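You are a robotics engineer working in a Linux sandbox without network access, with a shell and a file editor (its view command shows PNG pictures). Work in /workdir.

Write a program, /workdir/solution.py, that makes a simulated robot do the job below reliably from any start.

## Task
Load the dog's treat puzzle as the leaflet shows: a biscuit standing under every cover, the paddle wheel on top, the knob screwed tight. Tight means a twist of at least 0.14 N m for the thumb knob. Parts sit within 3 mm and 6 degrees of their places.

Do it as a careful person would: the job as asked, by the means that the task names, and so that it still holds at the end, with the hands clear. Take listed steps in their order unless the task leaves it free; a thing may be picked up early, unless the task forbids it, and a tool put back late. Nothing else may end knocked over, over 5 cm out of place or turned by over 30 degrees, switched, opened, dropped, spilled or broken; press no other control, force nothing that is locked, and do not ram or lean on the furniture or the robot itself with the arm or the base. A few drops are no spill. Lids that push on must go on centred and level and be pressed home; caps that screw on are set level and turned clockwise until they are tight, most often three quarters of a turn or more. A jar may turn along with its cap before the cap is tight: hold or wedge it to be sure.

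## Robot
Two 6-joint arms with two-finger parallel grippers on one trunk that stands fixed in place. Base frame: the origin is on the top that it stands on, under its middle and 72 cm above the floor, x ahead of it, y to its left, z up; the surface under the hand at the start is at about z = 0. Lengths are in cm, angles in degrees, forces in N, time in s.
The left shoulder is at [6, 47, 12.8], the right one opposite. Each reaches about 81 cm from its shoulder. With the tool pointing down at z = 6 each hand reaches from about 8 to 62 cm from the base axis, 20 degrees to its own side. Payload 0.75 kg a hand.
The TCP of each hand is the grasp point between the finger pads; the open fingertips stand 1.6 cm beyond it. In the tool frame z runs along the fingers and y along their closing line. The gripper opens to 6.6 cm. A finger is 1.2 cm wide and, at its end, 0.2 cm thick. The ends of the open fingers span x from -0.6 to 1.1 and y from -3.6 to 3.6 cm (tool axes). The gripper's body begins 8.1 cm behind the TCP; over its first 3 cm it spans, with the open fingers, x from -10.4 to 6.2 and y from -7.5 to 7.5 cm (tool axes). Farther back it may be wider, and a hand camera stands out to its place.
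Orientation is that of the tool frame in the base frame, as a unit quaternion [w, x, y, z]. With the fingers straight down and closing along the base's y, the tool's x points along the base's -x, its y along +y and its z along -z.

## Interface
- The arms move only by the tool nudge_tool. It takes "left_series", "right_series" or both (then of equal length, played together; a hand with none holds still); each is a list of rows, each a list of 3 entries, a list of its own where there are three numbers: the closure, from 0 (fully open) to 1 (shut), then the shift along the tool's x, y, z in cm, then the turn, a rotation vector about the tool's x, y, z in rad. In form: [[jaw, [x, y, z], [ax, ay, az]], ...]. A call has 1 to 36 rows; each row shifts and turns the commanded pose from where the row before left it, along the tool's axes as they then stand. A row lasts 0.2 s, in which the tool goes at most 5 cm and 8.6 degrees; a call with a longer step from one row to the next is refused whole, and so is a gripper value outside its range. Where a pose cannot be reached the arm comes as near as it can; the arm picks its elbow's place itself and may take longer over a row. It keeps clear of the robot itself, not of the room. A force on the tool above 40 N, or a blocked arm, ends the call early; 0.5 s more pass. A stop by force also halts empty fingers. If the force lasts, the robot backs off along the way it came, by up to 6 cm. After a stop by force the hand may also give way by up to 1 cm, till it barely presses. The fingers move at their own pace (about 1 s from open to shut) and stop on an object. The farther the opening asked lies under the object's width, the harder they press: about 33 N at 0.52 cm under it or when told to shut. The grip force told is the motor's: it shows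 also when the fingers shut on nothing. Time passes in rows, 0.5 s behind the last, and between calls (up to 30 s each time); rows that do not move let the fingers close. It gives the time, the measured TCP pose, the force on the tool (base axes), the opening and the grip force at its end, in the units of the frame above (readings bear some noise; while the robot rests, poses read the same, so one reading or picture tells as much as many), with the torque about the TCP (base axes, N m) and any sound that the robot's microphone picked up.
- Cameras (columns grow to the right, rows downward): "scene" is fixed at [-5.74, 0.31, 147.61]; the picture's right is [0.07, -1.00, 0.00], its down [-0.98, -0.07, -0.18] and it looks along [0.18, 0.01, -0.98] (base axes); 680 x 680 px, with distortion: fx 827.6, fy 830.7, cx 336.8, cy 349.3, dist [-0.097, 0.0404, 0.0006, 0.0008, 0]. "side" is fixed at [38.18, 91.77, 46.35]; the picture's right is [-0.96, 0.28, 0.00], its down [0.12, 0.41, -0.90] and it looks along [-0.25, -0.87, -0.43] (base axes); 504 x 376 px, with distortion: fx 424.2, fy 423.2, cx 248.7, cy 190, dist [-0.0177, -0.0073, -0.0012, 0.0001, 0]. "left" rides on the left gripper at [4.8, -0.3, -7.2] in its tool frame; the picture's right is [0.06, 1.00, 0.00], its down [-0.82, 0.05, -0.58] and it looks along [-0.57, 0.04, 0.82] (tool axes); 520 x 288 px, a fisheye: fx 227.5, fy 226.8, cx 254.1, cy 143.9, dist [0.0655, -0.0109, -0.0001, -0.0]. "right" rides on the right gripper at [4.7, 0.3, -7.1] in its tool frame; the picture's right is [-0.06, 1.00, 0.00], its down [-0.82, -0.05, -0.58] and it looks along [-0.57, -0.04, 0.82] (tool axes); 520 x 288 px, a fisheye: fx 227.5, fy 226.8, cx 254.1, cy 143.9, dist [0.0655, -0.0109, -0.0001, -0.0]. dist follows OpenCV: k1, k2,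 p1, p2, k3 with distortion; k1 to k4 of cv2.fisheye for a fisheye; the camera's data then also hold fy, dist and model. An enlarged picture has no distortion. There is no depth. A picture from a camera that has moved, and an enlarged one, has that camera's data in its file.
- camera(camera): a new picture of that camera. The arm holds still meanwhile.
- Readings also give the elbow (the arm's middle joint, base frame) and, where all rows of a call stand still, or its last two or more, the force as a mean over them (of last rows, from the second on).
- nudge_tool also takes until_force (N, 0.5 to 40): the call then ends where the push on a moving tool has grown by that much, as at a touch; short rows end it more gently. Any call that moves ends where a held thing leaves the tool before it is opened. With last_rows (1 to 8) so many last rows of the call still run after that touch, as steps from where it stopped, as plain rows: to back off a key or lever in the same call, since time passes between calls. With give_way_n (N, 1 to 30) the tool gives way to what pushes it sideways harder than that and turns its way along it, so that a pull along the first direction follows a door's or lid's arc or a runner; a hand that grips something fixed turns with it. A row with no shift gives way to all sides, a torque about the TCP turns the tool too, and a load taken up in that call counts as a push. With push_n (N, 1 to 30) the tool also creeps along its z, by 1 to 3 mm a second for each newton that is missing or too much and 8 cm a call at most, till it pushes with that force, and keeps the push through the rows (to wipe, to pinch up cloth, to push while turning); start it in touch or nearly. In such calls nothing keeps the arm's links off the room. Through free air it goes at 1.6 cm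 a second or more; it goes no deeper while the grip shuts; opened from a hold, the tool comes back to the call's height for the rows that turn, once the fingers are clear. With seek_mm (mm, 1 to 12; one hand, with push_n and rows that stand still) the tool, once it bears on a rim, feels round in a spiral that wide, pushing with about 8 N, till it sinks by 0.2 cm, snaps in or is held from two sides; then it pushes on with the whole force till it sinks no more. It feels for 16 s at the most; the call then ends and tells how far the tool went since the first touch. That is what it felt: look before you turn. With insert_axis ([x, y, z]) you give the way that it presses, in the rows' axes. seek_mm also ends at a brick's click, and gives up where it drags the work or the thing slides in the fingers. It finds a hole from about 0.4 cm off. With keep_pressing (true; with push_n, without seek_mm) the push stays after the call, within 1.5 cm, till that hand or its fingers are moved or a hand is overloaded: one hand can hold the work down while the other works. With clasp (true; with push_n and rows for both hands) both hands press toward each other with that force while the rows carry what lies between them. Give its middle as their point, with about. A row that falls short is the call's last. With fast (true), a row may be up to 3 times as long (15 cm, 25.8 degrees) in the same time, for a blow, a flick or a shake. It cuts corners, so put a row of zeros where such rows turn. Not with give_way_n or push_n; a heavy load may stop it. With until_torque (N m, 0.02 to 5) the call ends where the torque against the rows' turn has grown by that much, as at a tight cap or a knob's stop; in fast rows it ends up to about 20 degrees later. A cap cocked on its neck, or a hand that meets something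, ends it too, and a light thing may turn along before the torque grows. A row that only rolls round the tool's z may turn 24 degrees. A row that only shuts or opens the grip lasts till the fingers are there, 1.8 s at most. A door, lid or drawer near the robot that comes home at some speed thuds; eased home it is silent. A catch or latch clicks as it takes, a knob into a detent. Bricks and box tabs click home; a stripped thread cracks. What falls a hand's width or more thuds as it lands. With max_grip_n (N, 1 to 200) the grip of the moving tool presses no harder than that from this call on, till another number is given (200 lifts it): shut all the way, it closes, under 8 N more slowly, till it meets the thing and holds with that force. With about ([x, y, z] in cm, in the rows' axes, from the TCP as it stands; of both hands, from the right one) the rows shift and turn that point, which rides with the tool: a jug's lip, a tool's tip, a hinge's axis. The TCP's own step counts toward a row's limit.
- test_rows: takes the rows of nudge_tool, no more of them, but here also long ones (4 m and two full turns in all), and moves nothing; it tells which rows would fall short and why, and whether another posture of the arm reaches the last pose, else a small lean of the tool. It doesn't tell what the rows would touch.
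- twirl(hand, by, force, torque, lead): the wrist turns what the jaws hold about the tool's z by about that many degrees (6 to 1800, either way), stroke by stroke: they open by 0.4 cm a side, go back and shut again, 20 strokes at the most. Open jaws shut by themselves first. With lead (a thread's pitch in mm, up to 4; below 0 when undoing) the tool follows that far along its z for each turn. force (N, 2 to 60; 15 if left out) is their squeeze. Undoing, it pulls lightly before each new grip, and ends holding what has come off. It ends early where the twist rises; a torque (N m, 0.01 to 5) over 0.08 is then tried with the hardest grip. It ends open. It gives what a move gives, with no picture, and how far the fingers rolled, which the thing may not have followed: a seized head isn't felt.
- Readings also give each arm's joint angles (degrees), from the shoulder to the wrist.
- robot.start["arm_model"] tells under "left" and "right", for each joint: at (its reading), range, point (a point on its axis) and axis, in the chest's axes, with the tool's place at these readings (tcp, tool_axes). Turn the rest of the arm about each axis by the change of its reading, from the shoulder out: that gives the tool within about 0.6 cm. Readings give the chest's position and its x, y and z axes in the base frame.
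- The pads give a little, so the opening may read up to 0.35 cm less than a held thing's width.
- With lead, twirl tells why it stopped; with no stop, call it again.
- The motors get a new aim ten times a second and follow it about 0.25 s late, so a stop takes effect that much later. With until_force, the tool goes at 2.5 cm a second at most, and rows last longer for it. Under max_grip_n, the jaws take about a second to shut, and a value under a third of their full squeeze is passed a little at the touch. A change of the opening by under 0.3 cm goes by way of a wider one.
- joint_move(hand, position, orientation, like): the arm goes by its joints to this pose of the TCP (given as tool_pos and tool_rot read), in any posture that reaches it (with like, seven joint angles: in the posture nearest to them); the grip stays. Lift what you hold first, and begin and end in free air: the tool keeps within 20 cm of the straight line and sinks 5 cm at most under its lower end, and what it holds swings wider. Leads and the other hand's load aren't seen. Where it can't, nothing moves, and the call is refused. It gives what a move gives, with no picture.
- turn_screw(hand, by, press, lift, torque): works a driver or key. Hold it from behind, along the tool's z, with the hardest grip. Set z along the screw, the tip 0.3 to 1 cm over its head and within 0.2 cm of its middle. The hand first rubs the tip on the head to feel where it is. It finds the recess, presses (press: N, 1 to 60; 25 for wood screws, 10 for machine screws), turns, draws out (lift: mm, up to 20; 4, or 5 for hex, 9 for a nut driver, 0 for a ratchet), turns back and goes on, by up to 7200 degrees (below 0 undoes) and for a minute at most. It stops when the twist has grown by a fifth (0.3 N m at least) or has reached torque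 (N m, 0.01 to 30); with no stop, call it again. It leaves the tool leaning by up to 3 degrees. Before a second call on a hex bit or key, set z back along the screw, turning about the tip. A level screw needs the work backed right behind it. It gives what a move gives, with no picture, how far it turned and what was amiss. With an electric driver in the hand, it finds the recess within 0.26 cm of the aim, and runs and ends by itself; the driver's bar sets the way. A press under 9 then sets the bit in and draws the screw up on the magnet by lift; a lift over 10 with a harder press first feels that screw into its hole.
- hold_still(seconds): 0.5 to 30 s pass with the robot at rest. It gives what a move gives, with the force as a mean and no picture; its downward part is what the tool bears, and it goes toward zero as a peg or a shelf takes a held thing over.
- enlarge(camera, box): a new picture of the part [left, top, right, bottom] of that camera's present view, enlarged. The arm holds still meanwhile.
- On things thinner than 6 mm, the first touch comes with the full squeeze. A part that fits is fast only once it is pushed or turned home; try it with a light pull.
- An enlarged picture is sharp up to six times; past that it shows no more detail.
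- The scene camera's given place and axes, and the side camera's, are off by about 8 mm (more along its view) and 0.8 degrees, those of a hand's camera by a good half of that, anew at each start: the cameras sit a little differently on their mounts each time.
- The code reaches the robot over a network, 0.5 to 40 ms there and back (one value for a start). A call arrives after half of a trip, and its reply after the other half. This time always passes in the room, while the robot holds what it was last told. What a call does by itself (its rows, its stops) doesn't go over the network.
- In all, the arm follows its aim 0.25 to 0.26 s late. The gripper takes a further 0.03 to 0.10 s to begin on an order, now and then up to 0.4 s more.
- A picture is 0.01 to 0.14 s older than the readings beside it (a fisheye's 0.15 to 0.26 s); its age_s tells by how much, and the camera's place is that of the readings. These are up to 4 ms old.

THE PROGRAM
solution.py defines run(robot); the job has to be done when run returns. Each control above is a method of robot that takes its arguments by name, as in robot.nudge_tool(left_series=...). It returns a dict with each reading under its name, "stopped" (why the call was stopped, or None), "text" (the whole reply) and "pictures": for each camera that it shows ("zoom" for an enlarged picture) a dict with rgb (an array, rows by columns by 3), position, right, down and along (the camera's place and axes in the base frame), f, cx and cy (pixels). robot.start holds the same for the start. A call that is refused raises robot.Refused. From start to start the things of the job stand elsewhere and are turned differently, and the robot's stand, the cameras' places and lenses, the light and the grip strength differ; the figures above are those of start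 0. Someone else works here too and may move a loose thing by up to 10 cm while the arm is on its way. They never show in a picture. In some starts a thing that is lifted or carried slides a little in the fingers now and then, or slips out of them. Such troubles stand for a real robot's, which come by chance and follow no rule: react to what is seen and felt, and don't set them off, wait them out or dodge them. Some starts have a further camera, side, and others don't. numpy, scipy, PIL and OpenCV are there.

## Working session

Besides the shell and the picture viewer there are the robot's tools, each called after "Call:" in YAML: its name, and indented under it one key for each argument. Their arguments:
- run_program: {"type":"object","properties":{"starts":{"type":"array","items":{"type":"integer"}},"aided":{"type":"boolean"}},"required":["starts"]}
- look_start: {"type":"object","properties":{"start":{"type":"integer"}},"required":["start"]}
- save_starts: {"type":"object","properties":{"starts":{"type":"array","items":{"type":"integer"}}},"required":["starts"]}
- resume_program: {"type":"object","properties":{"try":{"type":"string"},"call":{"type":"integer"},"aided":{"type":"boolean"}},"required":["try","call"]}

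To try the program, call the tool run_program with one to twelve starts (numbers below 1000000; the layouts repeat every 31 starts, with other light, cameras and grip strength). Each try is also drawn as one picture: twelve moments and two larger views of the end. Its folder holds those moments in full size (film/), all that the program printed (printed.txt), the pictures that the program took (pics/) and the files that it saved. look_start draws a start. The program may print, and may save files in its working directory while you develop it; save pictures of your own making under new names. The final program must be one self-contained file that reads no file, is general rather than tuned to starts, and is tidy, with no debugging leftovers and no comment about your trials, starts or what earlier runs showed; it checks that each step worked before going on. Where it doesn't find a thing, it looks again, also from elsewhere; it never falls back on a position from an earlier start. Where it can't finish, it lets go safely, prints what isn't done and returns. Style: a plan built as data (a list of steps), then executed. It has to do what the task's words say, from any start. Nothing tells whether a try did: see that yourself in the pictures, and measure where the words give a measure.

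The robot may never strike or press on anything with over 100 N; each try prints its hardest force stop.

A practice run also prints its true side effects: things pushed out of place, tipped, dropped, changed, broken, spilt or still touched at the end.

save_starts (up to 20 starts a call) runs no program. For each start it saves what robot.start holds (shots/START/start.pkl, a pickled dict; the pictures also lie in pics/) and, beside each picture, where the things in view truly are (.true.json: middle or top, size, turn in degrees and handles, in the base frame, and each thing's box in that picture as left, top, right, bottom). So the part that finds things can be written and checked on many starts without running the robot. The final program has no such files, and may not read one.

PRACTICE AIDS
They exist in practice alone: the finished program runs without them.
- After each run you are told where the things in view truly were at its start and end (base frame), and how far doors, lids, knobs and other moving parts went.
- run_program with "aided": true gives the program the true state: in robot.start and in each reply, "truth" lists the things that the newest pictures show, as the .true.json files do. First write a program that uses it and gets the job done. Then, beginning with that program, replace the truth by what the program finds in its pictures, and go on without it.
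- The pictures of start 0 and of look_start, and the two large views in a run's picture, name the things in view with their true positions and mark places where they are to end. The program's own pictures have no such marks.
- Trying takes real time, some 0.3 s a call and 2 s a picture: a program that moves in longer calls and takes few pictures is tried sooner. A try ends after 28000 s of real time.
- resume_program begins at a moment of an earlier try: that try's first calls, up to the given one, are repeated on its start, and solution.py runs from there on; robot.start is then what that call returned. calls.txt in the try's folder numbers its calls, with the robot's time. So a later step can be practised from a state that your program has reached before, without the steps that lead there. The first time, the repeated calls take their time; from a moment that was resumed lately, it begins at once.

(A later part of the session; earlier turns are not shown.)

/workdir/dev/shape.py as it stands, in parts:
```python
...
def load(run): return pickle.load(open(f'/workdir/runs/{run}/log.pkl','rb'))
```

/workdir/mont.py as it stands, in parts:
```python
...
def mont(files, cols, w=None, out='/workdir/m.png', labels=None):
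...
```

```bash
cd /workdir; cat dev/lab.py dev/shape.py dev/t_board.py dev/t_cal.py dev/base0.py dev/mock.py
```

```text
import sys,glob,pickle,os
sys.path.insert(0,'/workdir'); sys.path.insert(0,'/workdir/dev')
for f in sorted(glob.glob('/workdir/dev/p[0-9]_*.py')): exec(compile(open(f).read(),f,'exec'))
from mont import mont
np.set_printoptions(precision=3,suppress=True,linewidth=200)
def campose(raw):
    return frame(raw['position'],Rotation.from_matrix(np.array([raw['right'],raw['down'],raw['along']]).T).as_matrix())
def toolpose(r,side):
    q=r[side+'_tool_rot']; return frame(r[side+'_tool_pos'],Rotation.from_quat([*q[1:],q[0]]).as_matrix())
def draw(pic,items,zoom=1,reach=3):
    im=cv2.resize(pic.rgb[...,::-1].astype(np.uint8),None,fx=zoom,fy=zoom,interpolation=cv2.INTER_CUBIC)
    for pieces,pose in items:
        for pts,px,n,piece in edge_samples(pic,pieces,pose):
            off,cl=find_edges(pic,px,n,piece.colour,reach) if reach else (px[:,0]*0,px[:,0]*0+1)
            for p,o,c in zip(px,off,cl):
                cv2.circle(im,tuple(np.rint(((p+.5)*zoom-.5)*16).astype(int)),10,(0,255,0) if abs(o)<1.2 and c>.3 else (0,0,255),-1,cv2.LINE_AA,4)
    return im
from lab import *
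def sdist(poly,pts):
    a=poly; b=np.roll(poly,-1,0); d=b-a; L=(d*d).sum(1)+1e-12
    t=np.clip(((pts[:,None]-a)*d).sum(2)/L,0,1); v=pts[:,None]-(a+t[...,None]*d); D=np.linalg.norm(v,axis=2); k=D.argmin(1); r=np.arange(len(pts))
    return D[r,k]*np.sign(v[r,k,0]*d[k,1]-v[r,k,1]*d[k,0])
def calibrate(make,params,free,obs,rounds=3,reach=(6,4,3),psig=None):
    """make(params,ctx)->pieces ; obs: list of dict(pic,pose,guess,sigma,ctx)"""
    params=dict(params); p0=dict(params)
    for rnd in range(rounds):
        data=[]
        for o in obs:
            pcs=make(params,o.get('ctx')); 
            d=[]
            for pts,px,n,pc in edge_samples(o['pic'],pcs,o['pose']):
                off,cl=find_edges(o['pic'],px,n,pc.colour,reach[min(rnd,len(reach)-1)])
                k=cl>.5
                if k.any():
                    r=o['pic'].rays((px+off[:,None]*n)[k]); d.append(([i for i,q in enumerate(pcs) if q is pc][0],r[:,:2]/r[:,2:],r[:,2]**1.5*o['pic'].focal[0] if o['pic'].fisheye is not None else np.full(k.sum(),o['pic'].focal[0])))
            data.append(d)
        def res(o,d,pr,pose):
            pcs=make(pr,o.get('ctx')); out=[]
            for i,pts,f in d:
                c=outline(apply(pose,pcs[i].corners)); out.append(sdist(c[:,:2]/np.maximum(c[:,2:],.3),pts)*f)
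            return np.concatenate(out) if out else np.zeros(0)
        for it in range(4):
            nf=len(free); H=np.diag([1/(psig or .3)**2]*nf); g=np.array([(p0[k]-params[k])/(psig or .3)**2 for k in free]); back=[]; allr=[]
            for o,d in zip(obs,data):
                r=res(o,d,params,o['pose']); w=1/(1+(r/(1.0 if rnd else 2.5))**2)**2/.7**2; allr.append(r)
                A=np.array([(res(o,d,{**params,k:params[k]+1e-3},o['pose'])-r)/1e-3 for k in free]).T
                B=np.array([(res(o,d,params,twisted(o['pose'],1e-4*e))-r)/1e-4 for e in np.eye(6)]).T
                if o.get('world') is not None:
                    P,gp=o['world'](o['pose'])
                else: P=np.diag(o['sigma']**-2.); gp=P@twist_to(o['pose'],o['guess'])
                BB=np.linalg.inv(B.T@(B*w[:,None])+P); AB=A.T@(B*w[:,None]); gb=gp-B.T@(w*r)
                H+=A.T@(A*w[:,None])-AB@BB@AB.T; g+=-A.T@(w*r)-AB@BB@gb; back.append((BB,AB,gb))
            dp=np.linalg.solve(H,g)
            for k,v in zip(free,dp): params[k]+=v
            for o,(BB,AB,gb) in zip(obs,back): o['pose']=twisted(o['pose'],BB@(gb-AB.T@dp))
        r=np.concatenate(allr); sd=np.sqrt(np.diag(np.linalg.inv(H)))
        print('round',rnd,'n',len(r),'mad %.2f'%np.median(np.abs(r)),' '.join('%s=%.3f(%.3f)'%(k,params[k],s) for k,s in zip(free,sd)))
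    return params
def load(run): return pickle.load(open(f'/workdir/runs/{run}/log.pkl','rb'))
from shape import *
SID=[0,4,6]
def board(p,ctx=None):
    out=[]
    for k in range(6):
        a=np.radians(60*k); c=np.array([p['rw']*np.cos(a),p['rw']*np.sin(a),0]); s=SID[k%3]
        out.append(Piece(prism(s,p['h%d'%s],p['zb'],p['zt'],p['bev'])+c,'cream'))
        out.append(Piece(ring(0,p['rf'],p['zf'])+c,None,1,UP))
        out.append(Piece(ring(0,p['ri'],p['zt'])+c,'dark',1,UP))
    out.append(Piece(prism(0,p['R'],0,p['zb'],p['bb']),'teal'))
    out.append(Piece(ring(0,p['rp'],p['zp']),'steel',1,UP) if 0 else Piece(prism(0,p['rp'],p['zq'],p['zp'],p['pb']),'steel'))
    return out
def fmask(pic,cam_tool,gap):
    g=gap/2
    for s in (1,-1):
        c=[(x,s*(g+y),1.42) for x in (-.08,.9) for y in (-.07,.09)]+[(x,s*(g+y),-3.6) for x in (-1.7,1.86) for y in (.3,2.4)]
        pic.paint(pic.blocked,apply(cam_tool,c),.1)
        c=[(x,s*(g+y),z) for x in (-2,2.1) for y in (.3,3.6) for z in (-3.7,-6.9)]
        pic.paint(pic.blocked,apply(cam_tool,c),.05)
def find_board(pic,cam,p):
    xs,ys=np.arange(-5,65,.5),np.arange(-45,45,.5); X,Y=np.meshgrid(xs,ys,indexing='ij')
    P=apply(inverse(cam),np.dstack([X,Y,X*0+p['zb']])); uv=pic.pixels(P); ok=pic.free(uv)&(P[...,2]>1)
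    teal=(pic.likeness('teal',pic.colours(uv))*2-1)*ok
    r=np.hypot(*np.mgrid[-32:33,-32:33])*.5
    S=cv2.filter2D(teal,-1,(r<12)*1.-((r>13)&(r<16))*.7,borderType=cv2.BORDER_CONSTANT); S[xs>50]=-1e9
    i,j=np.unravel_index(S.argmax(),S.shape); c=np.array([xs[i],ys[j],0])
    pts=np.vstack([ring(8,1.3,p['zt'])+turn('z',60*k)@[p['rw'],0,0] for k in range(6)]); best=[]
    for yaw in range(0,60,3):
        for dx in (-1,0,1):
            for dy in (-1,0,1):
                uv=pic.pixels(apply(inverse(cam)@frame(c+[dx,dy,0],turn('z',yaw)),pts)); best.append(((pic.likeness('cream',pic.colours(uv))*pic.free(uv)).sum(),yaw,dx,dy))
    _,yaw,dx,dy=max(best); 
    return [inverse(cam)@frame(c+[dx,dy,0],turn('z',yaw+k)) for k in (0,60,120)]
p=dict(rw=8.4,zb=1.6,zt=2.6,bev=.05,h0=1.63,h4=1.63,h6=1.63,ri=1.13,R=12.5,bb=.2,rp=.4,zp=8.4,zq=7.5,pb=.1,rf=1,zf=1)
if __name__=='__main__':
    P=[e for e in load('004_start0') if e['kind']=='pic']; obs=[]
    M=frame([4.83,-.18,-6.91],(inverse(toolpose(P[0]['r'],'left'))@campose(P[0]['pic']))[:3,:3])
    for i in range(0,14,2):
        e=P[i]; pic=Picture(e['pic']); fmask(pic,inverse(M),6.59); cam=toolpose(e['r'],'left')@M
        fits=[fit_model(pic,board(p),g,spread(2,4),1.2) for g in find_board(pic,cam,p)]
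        f=max(fits,key=lambda f:f.share); print(i,[(x.seen,round(x.share,2),round(x.error,2)) for x in fits],(cam@f.pose)[:3,3],yaw_of(cam@f.pose),tilt_of(cam@f.pose))
        obs.append(dict(pic=pic,pose=f.pose,guess=f.pose,sigma=spread(2,4)))
        pic=Picture(P[i+1]['pic']); fmask(pic,inverse(M),6.59); obs.append(dict(pic=pic,pose=f.pose,guess=f.pose,sigma=spread(2,4)))
    p=calibrate(board,p,['rw','zt','bev','h0','h4','h6','ri','bb','rp','zp','zq','pb','zb'],obs,4,(6,4,3,3))
    mont([draw(obs[i]['pic'],[(board(p),obs[i]['pose'])]) for i in (1,5,13,0,4,12)],3,None,'/workdir/m.png')
from t_board import *
p.update(rw=8.4,zb=1.6,zt=2.735,bev=.07,h0=1.6,h4=1.593,h6=1.596,ri=1.127,R=12.435,bb=.3,rp=.405,zp=8.2,zq=7.15,pb=.3)
def fingers(gap):
    g=gap/2
    return [Piece(np.array([(x,s*(g+y),1.41) for x in (-.08,.896) for y in (-.07,.083)]+[(x,s*(g+y),-2.) for x in (-1.173,1.55) for y in (.195,1.647)]),'dark') for s in (1,-1)]
def mount(e):
    M=inverse(campose(e['pic']))@toolpose(e['r'],e['side']); pic=Picture(e['pic'])
    yy,xx=np.mgrid[:pic.size[1],:pic.size[0]]; d=pic.rays(np.dstack([xx,yy]))@M[:3,:3]
    pic.blocked[:]=(-d[...,0]/d[...,2]>.85)|(np.abs(d[...,1])/d[...,2]>.62)
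    f=fit_model(pic,fingers(6.59),M,spread(.4,.4),1.0); return inverse(f.pose)
if __name__=='__main__':
    out={}
    for n in map(int,sys.argv[1:]):
        L=load(f'006_start{n}'); rows=[]
        for e in L:
            if e['kind']!='pic': continue
            if e['tag']=='fing': M=mount(e); continue
            pic=Picture(e['pic']); fmask(pic,inverse(M),6.59); cam=toolpose(e['r'],e['side'])@M
            fits=[fit_model(pic,board(p),g,spread(2,4),1.2) for g in find_board(pic,cam,p)]
            f=max(fits,key=lambda f:f.share)
            rows.append(dict(side=e['side'],r=e['r'],M=M,pose=f.pose,seen=f.seen,share=f.share,err=f.error,cp=e['cp'],cR=e['cR']))
        print(n,[round(r['share'],2) for r in rows])
        pickle.dump(dict(start=L[0]['r'],rows=rows),open(f'/workdir/dev/cal{n}.pkl','wb'))
import numpy as np, time, pickle
from scipy.spatial.transform import Rotation as Rot
def q2R(q): return Rot.from_quat([q[1],q[2],q[3],q[0]]).as_matrix()
DOWN=np.diag([-1.,1,-1])
def Rz(d): return Rot.from_euler('z',d,degrees=True).as_matrix()
def Ry(d): return Rot.from_euler('y',d,degrees=True).as_matrix()
def Rx(d): return Rot.from_euler('x',d,degrees=True).as_matrix()
LOG=[]
class Arm:
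    def __init__(s,robot,side):
        s.r=robot; s.side=side; s.take(robot.start); s.cp=s.p.copy(); s.cR=s.R.copy(); s.jaw=0
    def take(s,r):
        s.p=np.array(r[s.side+'_tool_pos']); s.R=q2R(r[s.side+'_tool_rot']); s.last=r
    def rows(s,p,R,jaw,step=3.,n=None):
        rv=Rot.from_matrix(s.cR.T@R).as_rotvec()
        n=n or int(max(1,np.ceil(np.linalg.norm(p-s.cp)/step),np.ceil(np.linalg.norm(rv)/0.14)))
        rows=[];cur=s.cR
        for i in range(n):
            rows.append([jaw,(cur.T@((p-s.cp)/n)).tolist(),(rv/n).tolist()])
            cur=cur@Rot.from_rotvec(rv/n).as_matrix()
        return rows
    def go(s,p,R=None,jaw=None,step=3.,n=None,tail=0,tag='',**kw):
        p=np.array(p,float); R=s.cR if R is None else R; jaw=s.jaw if jaw is None else jaw
        rows=s.rows(p,R,jaw,step,n)+[[jaw,[0,0,0],[0,0,0]]]*tail
        t0=time.time()
        for i in range(0,len(rows),36):
            r=s.r.nudge_tool(**{s.side+'_series':rows[i:i+36]},**kw)
        s.cp,s.cR,s.jaw=p,R,jaw; s.take(r)
        e=Rot.from_matrix(s.R@R.T).as_rotvec(degrees=True)
        print(tag,s.side,'t',r['t'],'rt %.1f'%(time.time()-t0),'cmd',p.round(2),'err',(s.p-p).round(2),e.round(2),'F',r[s.side+'_contact_force'],'gap',r[s.side+'_finger_gap'],r['stopped'],list(r['pictures']))
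        LOG.append(dict(kind='go',side=s.side,cp=p,cR=R,tag=tag,r={k:v for k,v in r.items() if k!='pictures'}))
        return r
def save(): pickle.dump(LOG,open('log.pkl','wb'))
def snap(arm,tag,box=None,cam=None):
    cam=cam or arm.side
    r=arm.r.enlarge(camera=cam,box=box) if box else arm.r.camera(camera=cam)
    pic=list(r['pictures'].values())[0]
    LOG.append(dict(kind='pic',side=arm.side,cam=cam,tag=tag,pic=pic,cp=arm.cp.copy(),cR=arm.cR.copy(),truth=r.get('truth'),r={k:v for k,v in arm.last.items() if k not in('pictures','truth')}))
    return pic
def begin(robot):
    LOG.append(dict(kind='start',r={k:v for k,v in robot.start.items() if k!='pictures'}))
"""Kinematic stand-in for dry runs of experiment scripts."""
import sys,pickle,json,glob,numpy as np
from scipy.spatial.transform import Rotation as Rot
class Mock:
    class Refused(Exception): pass
    def __init__(s,n):
        s.start=pickle.load(open(f'/workdir/shots/{n}/start.pkl','rb')); T={}
        for f in glob.glob(f'/workdir/shots/{n}/pics/*.true.json'):
            for t in json.load(open(f))['things']: T[(t['name'],tuple(t['centre']))]=t
        s.start['truth']=list(T.values()); s.r={k:v for k,v in s.start.items()}; s.r['pictures']={}; s.n=0
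    def nudge_tool(s,**kw):
        s.n+=1
        for side in ('left','right'):
            rows=kw.get(side+'_series')
            if not rows: continue
            assert 1<=len(rows)<=36
            p=np.array(s.r[side+'_tool_pos']); q=s.r[side+'_tool_rot']; R=Rot.from_quat([*q[1:],q[0]])
            for j,d,w in rows:
                assert np.linalg.norm(d)<=5.0001 and (np.linalg.norm(w)<=0.1501 or abs(w[0])+abs(w[1])+np.linalg.norm(d)<1e-6),(d,w)
                p=p+R.apply(d); R=R*Rot.from_rotvec(w)
            q=R.as_quat(); s.r[side+'_tool_pos']=p.tolist(); s.r[side+'_tool_rot']=[q[3],*q[:3]]
        return dict(s.r)
    def camera(s,camera): return dict(s.r,pictures={camera:s.start['pictures'][camera]})
    def enlarge(s,camera,box): return dict(s.r,pictures={'zoom':s.start['pictures'][camera]})
    def hold_still(s,seconds): return dict(s.r)
if __name__=='__main__':
    import os; sys.path.insert(0,'/workdir'); os.makedirs('/tmp/mock',exist_ok=True); os.chdir('/tmp/mock')
    import solution
    for n in sys.argv[1:]:
        m=Mock(int(n)); solution.run(m); print('MOCK DONE',n,m.n)
```

```bash
cd /workdir; cat dev/t_kin2.py; cat dev/kin0.py; cat mont.py; cat solution.py | tail -60; ls runs/004_start0 runs/004_start0/pics | head -80; cat shots/0/pics/000_scene.true.json | head -c 2500
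```

```text
from t_kin import *
def model(K,r,x,names):
    g=dict(zip(names,x)); G=lambda k:np.array([g.get(k+str(i),0) for i in range(6)])
    q=r['q']+G('off')+G('sag')*r['tau']+G('gain')*(r['q']-[55,15,75,0,90,0])+G('fr')*(r['qc']-r['q'])+G('pl')*np.tanh(r['tau']/.03)+G('sn')*np.sin(np.radians(r['q']))+G('cs')*np.cos(np.radians(r['q']))+G('dir')*np.tanh((r['qc']-r['q']+r['mid'])/.2)
    p,R,A,P,F=K.fk(q,True)
    p=p+G('len')[0]*unit(P[2]-P[1])+G('len')[1]*unit(P[3]-P[2])+G('len')[2]*unit(P[4]-P[3])
    T=frame(p,R)
    Mt=twisted(np.eye(4),G('m')*[1,1,1,.01745,.01745,.01745]); Bt=twisted(np.eye(4),G('b')*[1,1,1,.01745,.01745,.01745])
    e=twist_to(Bt@T@Mt,r['true']@frame(inverse(r['M'])[:3,3]*0)) 
    return np.r_[e[:3],np.degrees(e[3:])]
def N(k,idx): return [k+str(i) for i in idx]
sets={'off':N('off',range(6))+N('b',[0,1]),
 'off+m':N('off',range(6))+N('b',[0,1])+N('m',range(5)),
 'off+m+z':N('off',range(6))+N('b',[0,1,2])+N('m',range(5)),
 '+sag':N('off',range(6))+N('b',[0,1,2])+N('m',range(5))+N('sag',[1,2,3,4]),
 '+sag+len':N('off',range(6))+N('b',[0,1,2])+N('m',range(5))+N('sag',[1,2,3,4])+N('len',[0,1]),
 '+sag+gain':N('off',range(6))+N('b',[0,1,2])+N('m',range(5))+N('sag',[1,2,3,4])+N('gain',range(6)),
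 '+sag+fr':N('off',range(6))+N('b',[0,1,2])+N('m',range(5))+N('sag',[1,2,3,4])+N('fr',range(6)),
 '+sag+dir':N('off',range(6))+N('b',[0,1,2])+N('m',range(5))+N('sag',[1,2,3,4])+N('dir',range(6)),
 '+sag+pl':N('off',range(6))+N('b',[0,1,2])+N('m',range(5))+N('sag',[1,2,3,4])+N('pl',[3,4]),
 }
SIG=dict(off=3,b=.3,m=.4,sag=2,gain=.05,fr=1,pl=1,sn=2,cs=2,dir=1,len=.5)
if __name__=='__main__':
  for k,(K,B,rows) in D.items():
    mid=np.mean([r['q']-r['qc'] for r in rows],0)
    for r in rows: r['mid']=mid
  for name,names in sets.items():
    E=[];X=[]
    for k,(K,B,rows) in D.items():
        sg=np.array([SIG[n.rstrip('0123456789')] for n in names])
        f=lambda x:np.r_[np.concatenate([model(K,r,x,names)/[.05,.05,.05,.12,.12,.12] for r in rows]),x/sg]
        s=least_squares(f,np.zeros(len(names)),max_nfev=4); X.append(s.x); E+= [model(K,r,s.x,names) for r in rows]
    print(name,np.std(E,0))
    if name in('off+m+z','+sag','+sag+fr'):
        print(names)
        for x in X: print('   ',x.round(2))
import numpy as np, pickle
from scipy.spatial.transform import Rotation as Rot
def q2R(q): return Rot.from_quat([q[1],q[2],q[3],q[0]]).as_matrix()
class Kin:
    def __init__(s,start,side):
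        m=start['arm_model'][side]; idx=[0,1,3,4,5,6]
        C=np.array(start['chest axes']).T; c=np.array(start['chest position'])
        s.at=np.array(m['at'])[idx]; s.pt=np.array(m['point'])[idx]@C.T+c; s.ax=np.array(m['axis'])[idx]@C.T
        s.ax/=np.linalg.norm(s.ax,axis=1)[:,None]
        s.p0=C@np.array(m['tcp'])+c; s.R0=Rot.from_matrix(C@np.array(m['tool_axes']).T).as_matrix()
    def fk(s,q,full=False):
        R=np.eye(3); t=np.zeros(3); A=[];P=[];F=[]
        for a,p,d in zip(s.ax,s.pt,np.radians(np.array(q)-s.at)):
            A.append(R@a); P.append(R@p+t)
            Rj=Rot.from_rotvec(a*d).as_matrix()
            t=t+R@(p-Rj@p); R=R@Rj; F.append((R,t))
        p=R@s.p0+t
        A=np.array(A);P=np.array(P)
        if full: return p,R@s.R0,A,P,F
        return p,R@s.R0,np.vstack([np.cross(A,p-P).T,A.T])*np.pi/180
    def ik(s,p,R,q):
        q=np.array(q,float)
        for i in range(30):
            a,B,J=s.fk(q); e=np.r_[p-a,Rot.from_matrix(R@B.T).as_rotvec()]
            d=np.linalg.solve(J,e); q+=d/max(1,np.abs(d).max()/20)
            if np.abs(d).max()<1e-5: break
        return q
import sys, cv2, numpy as np
def mont(files, cols, w=None, out='/workdir/m.png', labels=None):
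    ims=[cv2.imread(f) if isinstance(f,str) else f for f in files]
    if w: ims=[cv2.resize(i,(w,int(i.shape[0]*w/i.shape[1])),interpolation=cv2.INTER_AREA if w<i.shape[1] else cv2.INTER_CUBIC) for i in ims]
    H=max(i.shape[0] for i in ims); W=max(i.shape[1] for i in ims)
    rows=(len(ims)+cols-1)//cols
    M=np.zeros((rows*H,cols*W,3),np.uint8)
    for k,i in enumerate(ims):
        r,c=divmod(k,cols); M[r*H:r*H+i.shape[0],c*W:c*W+i.shape[1]]=i
        lab=labels[k] if labels else (files[k].split('/')[-1][:-4] if isinstance(files[k],str) else str(k))
        cv2.putText(M,str(lab),(c*W+3,r*H+14),0,0.5,(0,255,255),1)
    cv2.imwrite(out,M)
if __name__=='__main__':
    mont(sys.argv[4:],int(sys.argv[2]),int(sys.argv[3]) or None,sys.argv[1])
    def __init__(s,start,side):
        m=start['arm_model'][side]; idx=[0,1,3,4,5,6]
        C=np.array(start['chest axes']).T; c=np.array(start['chest position'])
        s.at=np.array(m['at'])[idx]; s.pt=np.array(m['point'])[idx]@C.T+c; s.ax=np.array(m['axis'])[idx]@C.T
        s.ax/=np.linalg.norm(s.ax,axis=1)[:,None]
        s.p0=C@np.array(m['tcp'])+c; s.R0=Rot.from_matrix(C@np.array(m['tool_axes']).T).as_matrix()
    def fk(s,q,full=False):
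        R=np.eye(3); t=np.zeros(3); A=[];P=[];F=[]
        for a,p,d in zip(s.ax,s.pt,np.radians(np.array(q)-s.at)):
            A.append(R@a); P.append(R@p+t)
            Rj=Rot.from_rotvec(a*d).as_matrix()
            t=t+R@(p-Rj@p); R=R@Rj; F.append((R,t))
        p=R@s.p0+t
        A=np.array(A);P=np.array(P)
        if full: return p,R@s.R0,A,P,F
        return p,R@s.R0,np.vstack([np.cross(A,p-P).T,A.T])*np.pi/180
    def ik(s,p,R,q):
        q=np.array(q,float)
        for i in range(30):
            a,B,J=s.fk(q); e=np.r_[p-a,Rot.from_matrix(R@B.T).as_rotvec()]
            d=np.linalg.solve(J,e); q+=d/max(1,np.abs(d).max()/20)
            if np.abs(d).max()<1e-5: break
        return q
def run(robot):
    import signal
    try: signal.alarm(900)
    except Exception as e: print('no alarm',e)
    begin(robot)
    T=robot.start['truth']
    b=np.array([t for t in T if 'board' in t['name']][0]['centre'])
    A={'left':Arm(robot,'left'),'right':Arm(robot,'right')}
    rng=np.random.default_rng(int(b[0]*10))
    for side,sg in (('left',1),('right',-1)):
        A[side].go([34,40*sg,26],DOWN)
    for side,sg in (('left',1),('right',-1)):
        a=A[side]; K=Kin(robot.start,side); q=K.ik(a.cp,a.cR,K.at)
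        snap(a,'fing',[150,50,360,260])
        n=0
        for attempt in range(3000):
            if n>=30: break
            p=np.array([rng.uniform(12,38),sg*rng.uniform(-14,34),rng.uniform(13,26)])
            d=b[:2]-p[:2]; dist=np.hypot(*d)
            yaw=np.degrees(np.arctan2(d[1],d[0]))+rng.uniform(-50,50) if dist>6 else rng.uniform(-180,180)
            R=Rz(yaw)@Ry(rng.uniform(-35,35) if n%3==0 else 0)@Rx(rng.uniform(-15,15) if n%6==0 else 0)@DOWN
            cam=p+R@[4.8,0,-7.2]; v=R.T@(np.r_[b[:2],2]-cam)
            ang=np.degrees(np.arctan2(-v[0],v[2]))
            if not 12<ang<45 or abs(v[1])>1.0*v[2]: continue
            ok=True; qq=q
            for s in np.linspace(0,1,12):
                pp=a.cp+(p-a.cp)*s; RR=a.cR@Rot.from_rotvec(Rot.from_matrix(a.cR.T@R).as_rotvec()*s).as_matrix()
                try: qq=K.ik(pp,RR,qq)
                except Exception: ok=False;break
                w=pp-RR[:,2]*12
                if abs(qq[5])>165 or qq[1]<-14 or qq[1]<-10 and s>.3 or qq[2]<20 or qq[4]>120 or qq[4]<25 or abs(qq[3])>60 or np.hypot(*w[:2])<17 or w[0]>40 or np.linalg.norm(K.fk(qq)[0]-pp)>.01: ok=False;break
            if not ok: continue
            q=qq; r=a.go(p,R,step=4.5,tail=2)
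            if r['stopped'] or np.linalg.norm(a.p-p)>2.5: print('ABORT',r['text']); save(); return
            snap(a,'cal'); n+=1
        a.go([28,20*sg,26],a.cR); a.go([28,20*sg,26],Rz(-sg*50)@DOWN); a.go([34,40*sg,26],DOWN)
    save()
runs/004_start0:
calls.txt
film
film.png
log.pkl
pics
printed.txt
solution.py

runs/004_start0/pics:
000_left.json
000_left.png
000_right.json
000_right.png
000_scene.json
000_scene.png
000_side.json
000_side.png
003_left.json
003_left.png
004_zoom.json
004_zoom.png
007_left.json
007_left.png
008_zoom.json
008_zoom.png
010_left.json
010_left.png
011_zoom.json
011_zoom.png
013_left.json
013_left.png
014_zoom.json
014_zoom.png
017_left.json
017_left.png
018_zoom.json
018_zoom.png
021_left.json
021_left.png
022_zoom.json
022_zoom.png
025_left.json
025_left.png
026_zoom.json
026_zoom.png
027_zoom.json
027_zoom.png
028_zoom.json
028_zoom.png
031_left.json
031_left.png
032_zoom.json
032_zoom.png
035_zoom.json
035_zoom.png
038_left.json
038_left.png
039_zoom.json
039_zoom.png
041_left.json
041_left.png
042_zoom.json
042_zoom.png
047_left.json
047_left.png
048_zoom.json
048_zoom.png
052_left.json
052_left.png
053_zoom.json
053_zoom.png
060_right.json
060_right.png
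061_zoom.json
061_zoom.png
065_right.json
065_right.png
066_zoom.json
066_zoom.png
{"time_s": 0.0, "things": [{"name": "treat puzzle board", "centre": [29.5, 2.4, 4.2], "size": [25.0, 25.0, 8.4], "yaw": -176.0, "tilt": 0, "foot_top_z": [0.0, 8.4], "box": [267, 239, 403, 373]}, {"name": "dog biscuit", "centre": [23.0, 38.6, 0.9], "size": [1.9, 1.9, 2.6], "yaw": -4.0, "tilt": 90, "foot_top_z": [-0.2, 2.1], "box": [128, 320, 144, 331]}, {"name": "round cover", "centre": [43.2, -22.2, 1.8], "size": [4.0, 4.0, 3.5], "yaw": -37.0, "tilt": 0, "foot_top_z": [0.0, 3.5]}, {"name": "dog biscuit", "centre": [39.9, 39.4, 1.3], "size": [1.9, 1.9, 2.6], "yaw": 117.0, "tilt": 0, "foot_top_z": [0.0, 2.6], "box": [136, 230, 149, 244]}, {"name": "square cover", "centre": [28.3, -34.9, 1.8], "size": [4.0, 4.0, 3.5], "yaw": -98.0, "tilt": 0, "foot_top_z": [0.0, 3.5], "box": [523, 312, 552, 340]}, {"name": "dog biscuit", "centre": [10.1, 9.8, 1.3], "size": [1.9, 1.9, 2.6], "yaw": -140.0, "tilt": 0, "foot_top_z": [0.0, 2.6], "box": [280, 401, 292, 413]}, {"name": "hexagonal cover", "centre": [24.3, -27.6, 1.8], "size": [4.0, 4.6, 3.5], "yaw": 84.0, "tilt": 0, "foot_top_z": [0.0, 3.5], "box": [485, 331, 511, 359]}, {"name": "dog biscuit", "centre": [8.7, 21.0, 1.3], "size": [1.9, 1.9, 2.6], "yaw": 17.0, "tilt": 0, "foot_top_z": [0.0, 2.6], "box": [217, 405, 230, 417]}, {"name": "round cover", "centre": [12.1, -22.1, 1.8], "size": [4.0, 4.0, 3.5], "yaw": -132.0, "tilt": 0, "foot_top_z": [0.0, 3.5], "box": [452, 397, 477, 422]}, {"name": "dog biscuit", "centre": [7.5, 27.9, 1.3], "size": [1.9, 1.9, 2.6], "yaw": 11.0, "tilt": 0, "foot_top_z": [0.0, 2.6], "box": [178, 408, 191, 420]}, {"name": "square cover", "centre": [10.4, -5.0, 1.8], "size": [4.0, 4.0, 3.5], "yaw": 103.0, "tilt": 0, "foot_top_z":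 [0.0, 3.5], "box": [356, 398, 381, 425]}, {"name": "dog biscuit", "centre": [19.8, 22.9, 2.0], "size": [1.9, 1.9, 2.6], "yaw": -90.0, "tilt": 0, "foot_top_z": [0.7, 3.3], "box": [213, 342, 225, 354]}, {"name": "hexagonal cover", "centre": [28.9, -18.5, 1.8], "size": [4.0, 4.6, 3.5], "yaw": -64.0, "tilt": 0, "foot_top_z": [0.0, 3.5], "box": [436, 303, 463, 330]}, {"name": "spinner hub", "centre": [46.7, 6.6, 2.0], "size": [3.0, 3.0, 3.9], "yaw": 172.0, "tilt": 0, "foot_top_z": [0.0, 3.9], "box": [311, 202, 328, 224]}, {"name": "paddle wheel", "centre": [40.3, 26.9, 0.8], "size": [17.8, 15.8, 1.6], "yaw": 87.0, "tilt": 0, "foot_top_z": [0.0, 1.6], "box": [168, 196, 212, 282]}, {"name": "thumb knob", "centre": [44.4, -32.3, 1.0], "size": [3.7, 3.7, 1.9], "yaw": 104.0, "ti
```

View /workdir/start0/pics/000_scene.png

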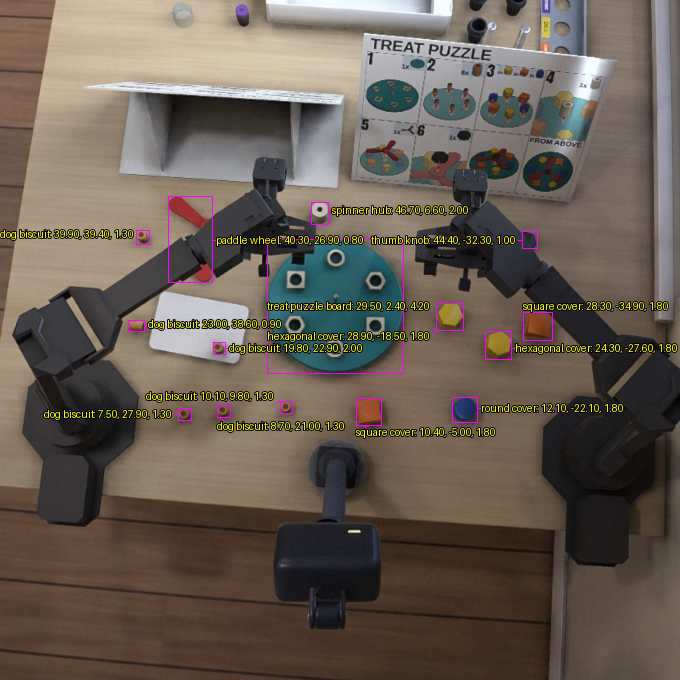

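```bash
cd /workdir; python3 -c "
from mont import mont
import glob
f=sorted(glob.glob('runs/004_start0/pics/*_zoom.png'))
print(f)
mont(f,5,380,'m.png')
"
```

```text
['runs/004_start0/pics/004_zoom.png', 'runs/004_start0/pics/008_zoom.png', 'runs/004_start0/pics/011_zoom.png', 'runs/004_start0/pics/014_zoom.png', 'runs/004_start0/pics/018_zoom.png', 'runs/004_start0/pics/022_zoom.png', 'runs/004_start0/pics/026_zoom.png', 'runs/004_start0/pics/027_zoom.png', 'runs/004_start0/pics/028_zoom.png', 'runs/004_start0/pics/032_zoom.png', 'runs/004_start0/pics/035_zoom.png', 'runs/004_start0/pics/039_zoom.png', 'runs/004_start0/pics/042_zoom.png', 'runs/004_start0/pics/048_zoom.png', 'runs/004_start0/pics/053_zoom.png', 'runs/004_start0/pics/061_zoom.png', 'runs/004_start0/pics/066_zoom.png', 'runs/004_start0/pics/072_zoom.png', 'runs/004_start0/pics/078_zoom.png', 'runs/004_start0/pics/085_zoom.png']
```

View /workdir/m.png

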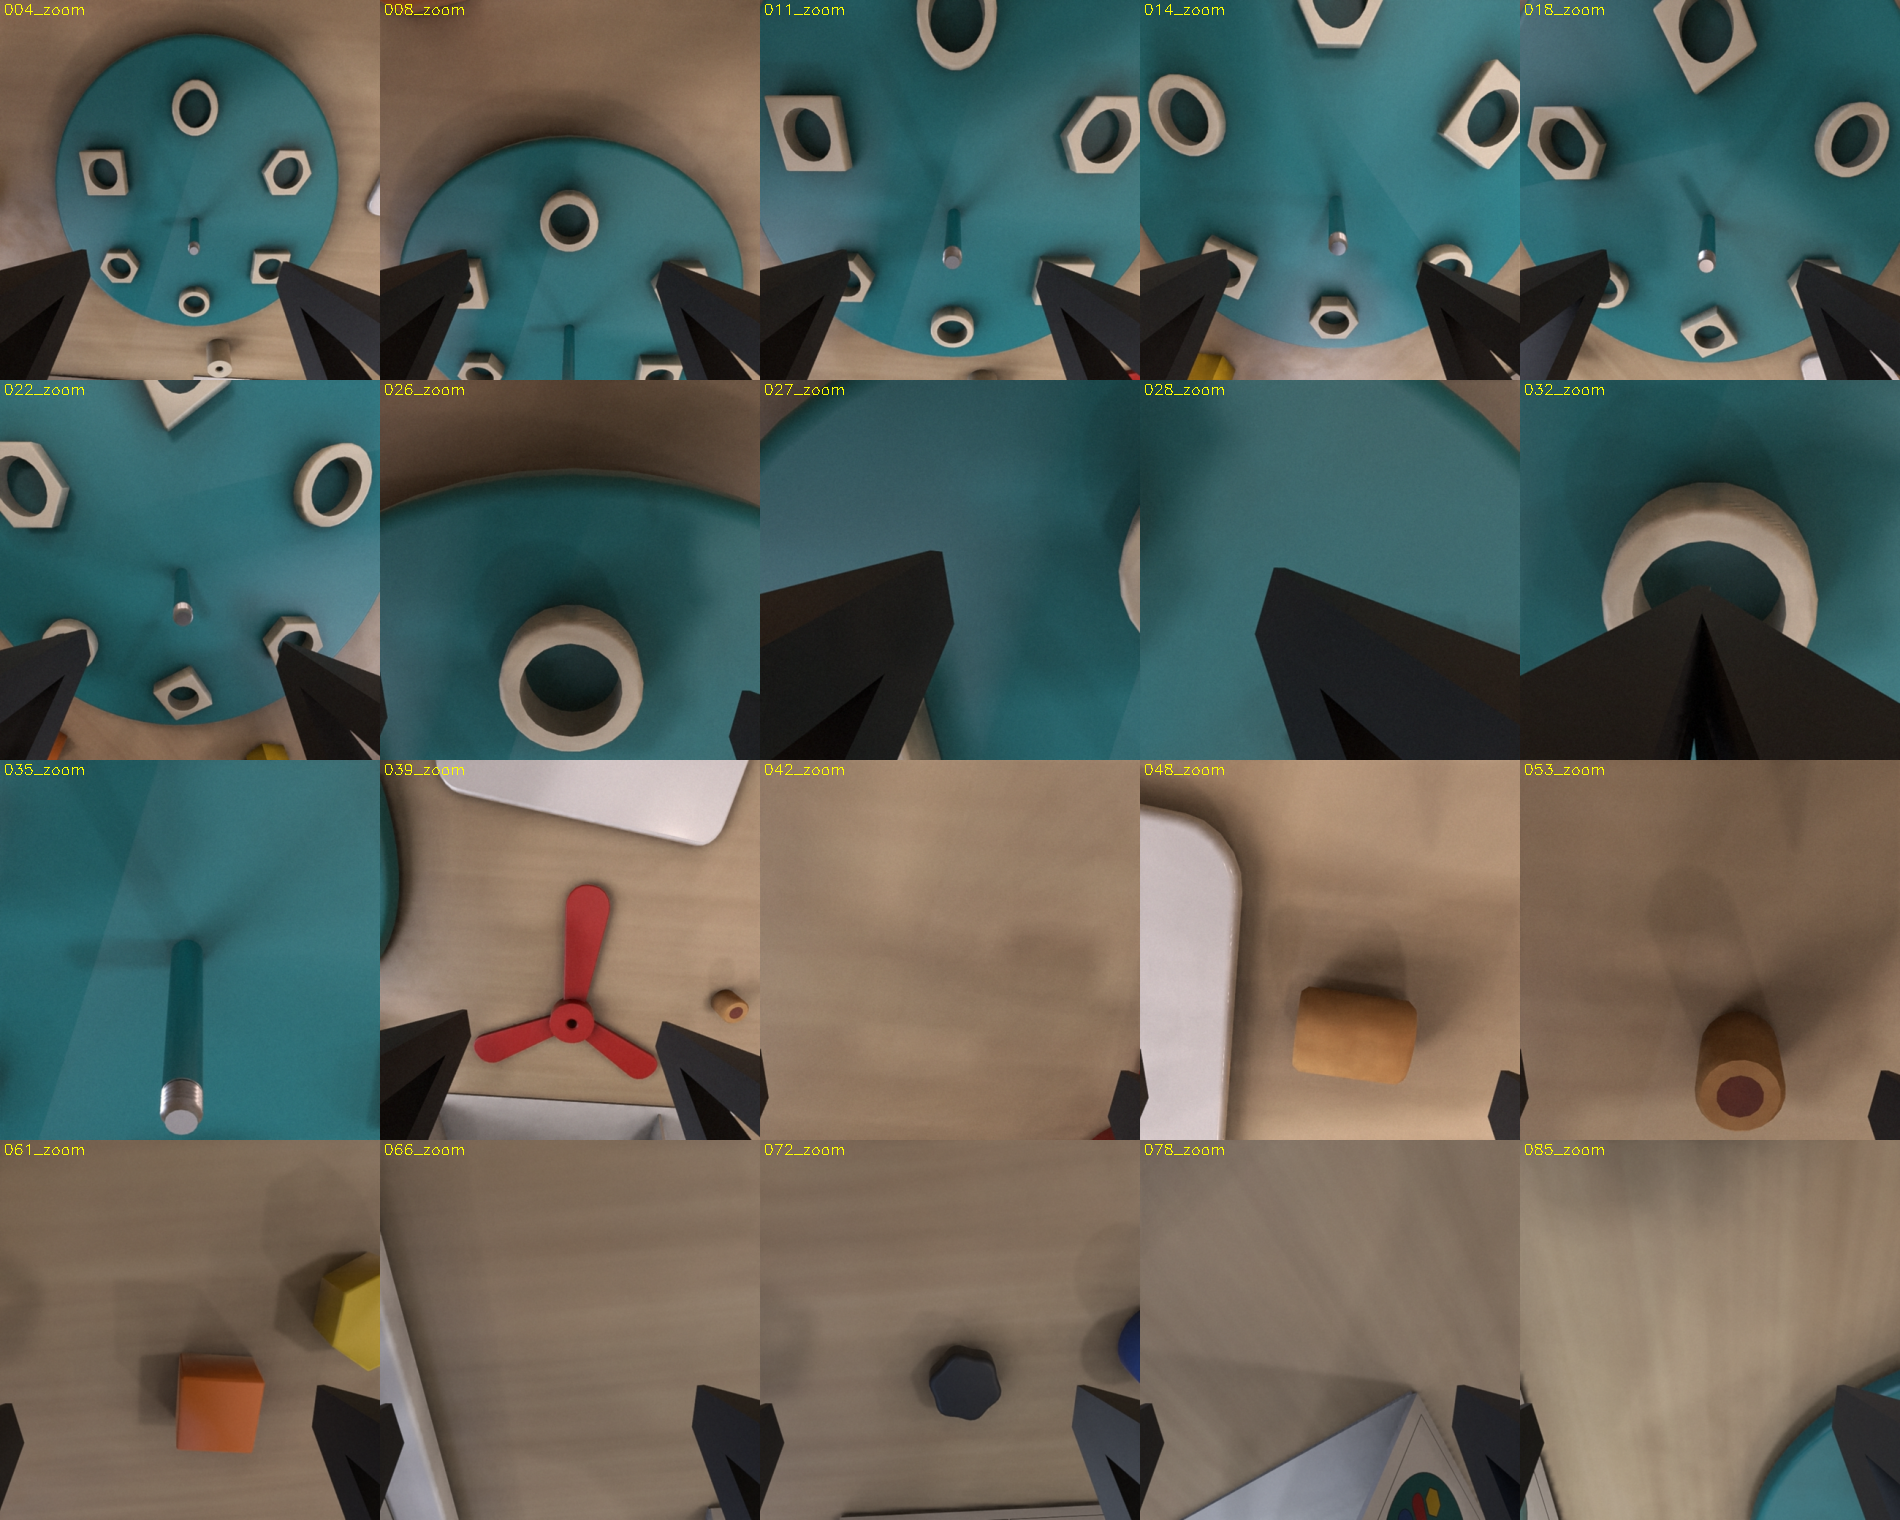

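```bash
cd /workdir; cat dev/t_kin.py; python3 - <<'E'
import pickle,numpy as np
np.set_printoptions(precision=3,suppress=True,linewidth=200)
for n in range(0,20):
    s=pickle.load(open(f'shots/{n}/start.pkl','rb'))
    m=s['arm_model']
    print(n,s['chest position'],np.array(s['chest axes'])[0],np.array(m['left']['point'])[1],np.array(m['right']['point'])[1],s['left_tool_pos'],s['right_tool_pos'],list(s['pictures']))
s=pickle.load(open(f'shots/0/start.pkl','rb')); print(s['arm_model']['left']); print(s.keys())
E
```

```text
from lab import *
from kin0 import Kin
def getq(K,r,side):
    q=np.array(r[side+'_joint angles'])[[0,1,3,4,5,6]]; T=toolpose(r,side)
    return K.ik(T[:3,3],T[:3,:3],q)
def torque(K,q):
    p,R,A,P,F=K.fk(q,True)
    pts=[(1,(P[1]+P[2])/2,.8),(2,(P[2]+P[3])/2,.45),(3,(P[3]+P[4])/2,.42),(4,(P[4]+P[5])/2,.12),(5,p+R@[-1,0,-10],.6)]
    return np.array([sum(m*9.81*np.cross(c-P[j],-UP)@A[j]/100 for l,c,m in pts if l>=j) for j in range(6)])
D={}
for n in (0,3,4,6):
    d=pickle.load(open(f'/workdir/dev/cal{n}.pkl','rb')); b=[t for t in d['start']['truth'] if 'board' in t['name']][0]
    B=frame([*b['centre'][:2],0],turn('z',b['yaw']))
    for side in ('left','right'):
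        K=Kin(d['start'],side); rows=[]
        for r in d['rows']:
            if r['side']!=side or r['share']<.7: continue
            q=getq(K,r['r'],side); est=toolpose(r['r'],side)@r['M']@r['pose']
            pose=r['pose']@frame(axes=turn('z',180*round(wrap(b['yaw']-yaw_of(est))/180)))
            if abs(wrap(b['yaw']-yaw_of(est),180))>15: continue
            true=B@inverse(pose)@inverse(r['M']); qt=K.ik(true[:3,3],true[:3,:3],q)
            rows.append(dict(q=q,dq=qt-q,tau=torque(K,q),true=true,read=toolpose(r['r'],side),qc=K.ik(r['cp'],r['cR'],q),pose=pose,M=r['M']))
        D[n,side]=(K,B,rows)
if __name__=='__main__':
    for k,(K,B,rows) in D.items():
        dq=np.array([r['dq'] for r in rows]); e=np.array([r['true'][:3,3]-r['read'][:3,3] for r in rows])
        print(k,len(rows),'dq',dq.mean(0).round(2),dq.std(0).round(2),'pos',e.mean(0).round(2),e.std(0).round(2))
    for r in D[4,'left'][2]: print(r['q'].round(0),r['dq'].round(2),r['tau'].round(2),(r['q']-r['qc']).round(1))
0 [0.01, 0.0, 12.82] [ 1. -0.  0.] [ 6. 47.  0.] [  6. -47.   0.] [32.52, 13.61, 21.43] [31.22, -16.52, 24.65] ['scene', 'right', 'left', 'side']
1 [-0.01, -0.0, 12.79] [ 1. -0.  0.] [ 6. 47.  0.] [  6. -47.   0.] [39.68, 46.96, 29.51] [34.63, -34.34, 30.2] ['scene', 'right', 'left', 'side']
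2 [-0.01, -0.01, 12.81] [ 1. -0.  0.] [ 6. 47.  0.] [  6. -47.   0.] [28.71, 1.14, 22.99] [32.76, -25.97, 25.42] ['scene', 'right', 'left', 'side']
3 [0.01, -0.01, 12.79] [ 1. -0.  0.] [ 6. 47.  0.] [  6. -47.   0.] [34.81, 5.24, 21.29] [33.18, -32.13, 28.79] ['scene', 'right', 'left', 'side']
4 [0.02, 0.01, 12.81] [1. 0. 0.] [ 6. 47.  0.] [  6. -47.   0.] [39.51, 46.91, 23.28] [28.83, -43.54, 23.98] ['scene', 'right', 'left', 'side']
5 [0.02, 0.01, 12.8] [1. 0. 0.] [ 6. 47.  0.] [  6. -47.   0.] [33.59, 11.09, 23.07] [39.47, -47.04, 22.17] ['scene', 'right', 'left', 'side']
6 [-0.01, 0.0, 12.8] [1. 0. 0.] [ 6. 47.  0.] [  6. -47.   0.] [28.72, 1.2, 22.94] [26.75, -23.22, 33.4] ['scene', 'right', 'left', 'side']
7 [0.01, -0.0, 12.81] [ 1. -0.  0.] [ 6. 47.  0.] [  6. -47.   0.] [39.65, 46.83, 28.12] [37.97, -37.72, 28.75] ['scene', 'right', 'left', 'side']
8 [0.0, -0.02, 12.81] [ 1. -0.  0.] [ 6. 47.  0.] [  6. -47.   0.] [33.0, 12.35, 21.42] [32.06, -14.65, 21.51] ['scene', 'right', 'left', 'side']
9 [0.01, -0.01, 12.81] [1. 0. 0.] [ 6. 47.  0.] [  6. -47.   0.] [34.99, 4.34, 22.93] [33.04, -25.56, 23.27] ['scene', 'right', 'left', 'side']
10 [0.0, 0.0, 12.81] [ 1. -0.  0.] [ 6. 47.  0.] [  6. -47.   0.] [28.76, 0.1, 21.3] [42.22, -39.22, 24.18] ['scene', 'right', 'left', 'side']
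11 [0.0, 0.01, 12.79] [ 1. -0.  0.] [ 6. 47.  0.] [  6. -47.   0.] [32.37, 14.09, 23.1] [33.41, -11.09, 23.08] ['scene', 'right', 'left', 'side']
12 [0.0, 0.0, 12.8] [1. 0. 0.] [ 6. 47.  0.] [  6. -47.   0.] [34.24, 8.53, 25.8] [38.49, -28.19, 23.2] ['scene', 'right', 'left', 'side']
13 [0.02, -0.01, 12.8] [1. 0. 0.] [ 6. 47.  0.] [  6. -47.   0.] [35.02, 3.8, 22.94] [33.24, -33.58, 26.38] ['scene', 'right', 'left', 'side']
14 [-0.01, 0.0, 12.8] [ 1. -0.  0.] [ 6. 47.  0.] [  6. -47.   0.] [28.77, 1.69, 22.98] [41.22, -34.16, 23.15] ['scene', 'right', 'left', 'side']
15 [0.01, 0.0, 12.79] [1. 0. 0.] [ 6. 47.  0.] [  6. -47.   0.] [34.53, 7.21, 21.35] [34.3, -28.88, 26.98] ['scene', 'right', 'left', 'side']
16 [0.0, 0.01, 12.8] [ 1. -0.  0.] [ 6. 47.  0.] [  6. -47.   0.] [39.46, 47.15, 20.17] [29.29, -29.85, 33.71] ['scene', 'right', 'left', 'side']
17 [0.01, 0.0, 12.82] [ 1. -0.  0.] [ 6. 47.  0.] [  6. -47.   0.] [39.49, 46.98, 20.2] [30.34, -28.89, 32.08] ['scene', 'right', 'left', 'side']
18 [-0.0, 0.02, 12.8] [ 1. -0.  0.] [ 6. 47.  0.] [  6. -47.   0.] [39.58, 46.87, 26.63] [35.76, -45.51, 27.37] ['scene', 'right', 'left', 'side']
19 [-0.0, -0.01, 12.8] [ 1. -0.  0.] [ 6. 47.  0.] [  6. -47.   0.] [39.59, 47.11, 25.49] [31.63, -35.05, 26.19] ['scene', 'right', 'left', 'side']
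{'at': [51.51, 14.19, 0.0, 73.93, 0.05, 93.25, 51.18], 'range': [[-175.0, 175.0], [-104.0, 70.0], [0.0, 0.0], [2.0, 178.0], [-175.0, 175.0], [-105.0, 126.0], [-175.0, 175.0]], 'point': [[6.0, 47.0, -4.8], [6.0, 47.0, 0.0], [6.0, 47.0, 0.0], [14.17, 36.72, 27.63], [26.61, 21.08, 28.28], [32.83, 13.25, 28.61], [32.67, 13.44, 18.14]], 'axis': [[0.0, 0.0, -1.0], [0.7828, 0.6223, 0.0], [0.0, 0.0, 0.0], [0.7828, 0.6223, 0.0], [-0.622, 0.7823, -0.0327], [0.7828, 0.6223, -0.0008], [0.0156, -0.0183, 0.9997]], 'slides': [False, False, False, False, False, False, False], 'tcp': [32.53, 13.62, 8.64], 'tool_axes': [[-0.9999, 0.0049, 0.0149], [0.0052, 0.9998, 0.0182], [-0.0148, 0.0183, -0.9997]]}
dict_keys(['stopped', 'text', 't', 'left_tool_pos', 'left_tool_rot', 'left_contact_force', 'left_moment', 'left_finger_gap', 'left_grip_force', 'left_joint angles', 'left_elbow', 'right_tool_pos', 'right_tool_rot', 'right_contact_force', 'right_moment', 'right_finger_gap', 'right_grip_force', 'right_joint angles', 'right_elbow', 'chest position', 'chest axes', 'pictures', 'arm_model'])
```

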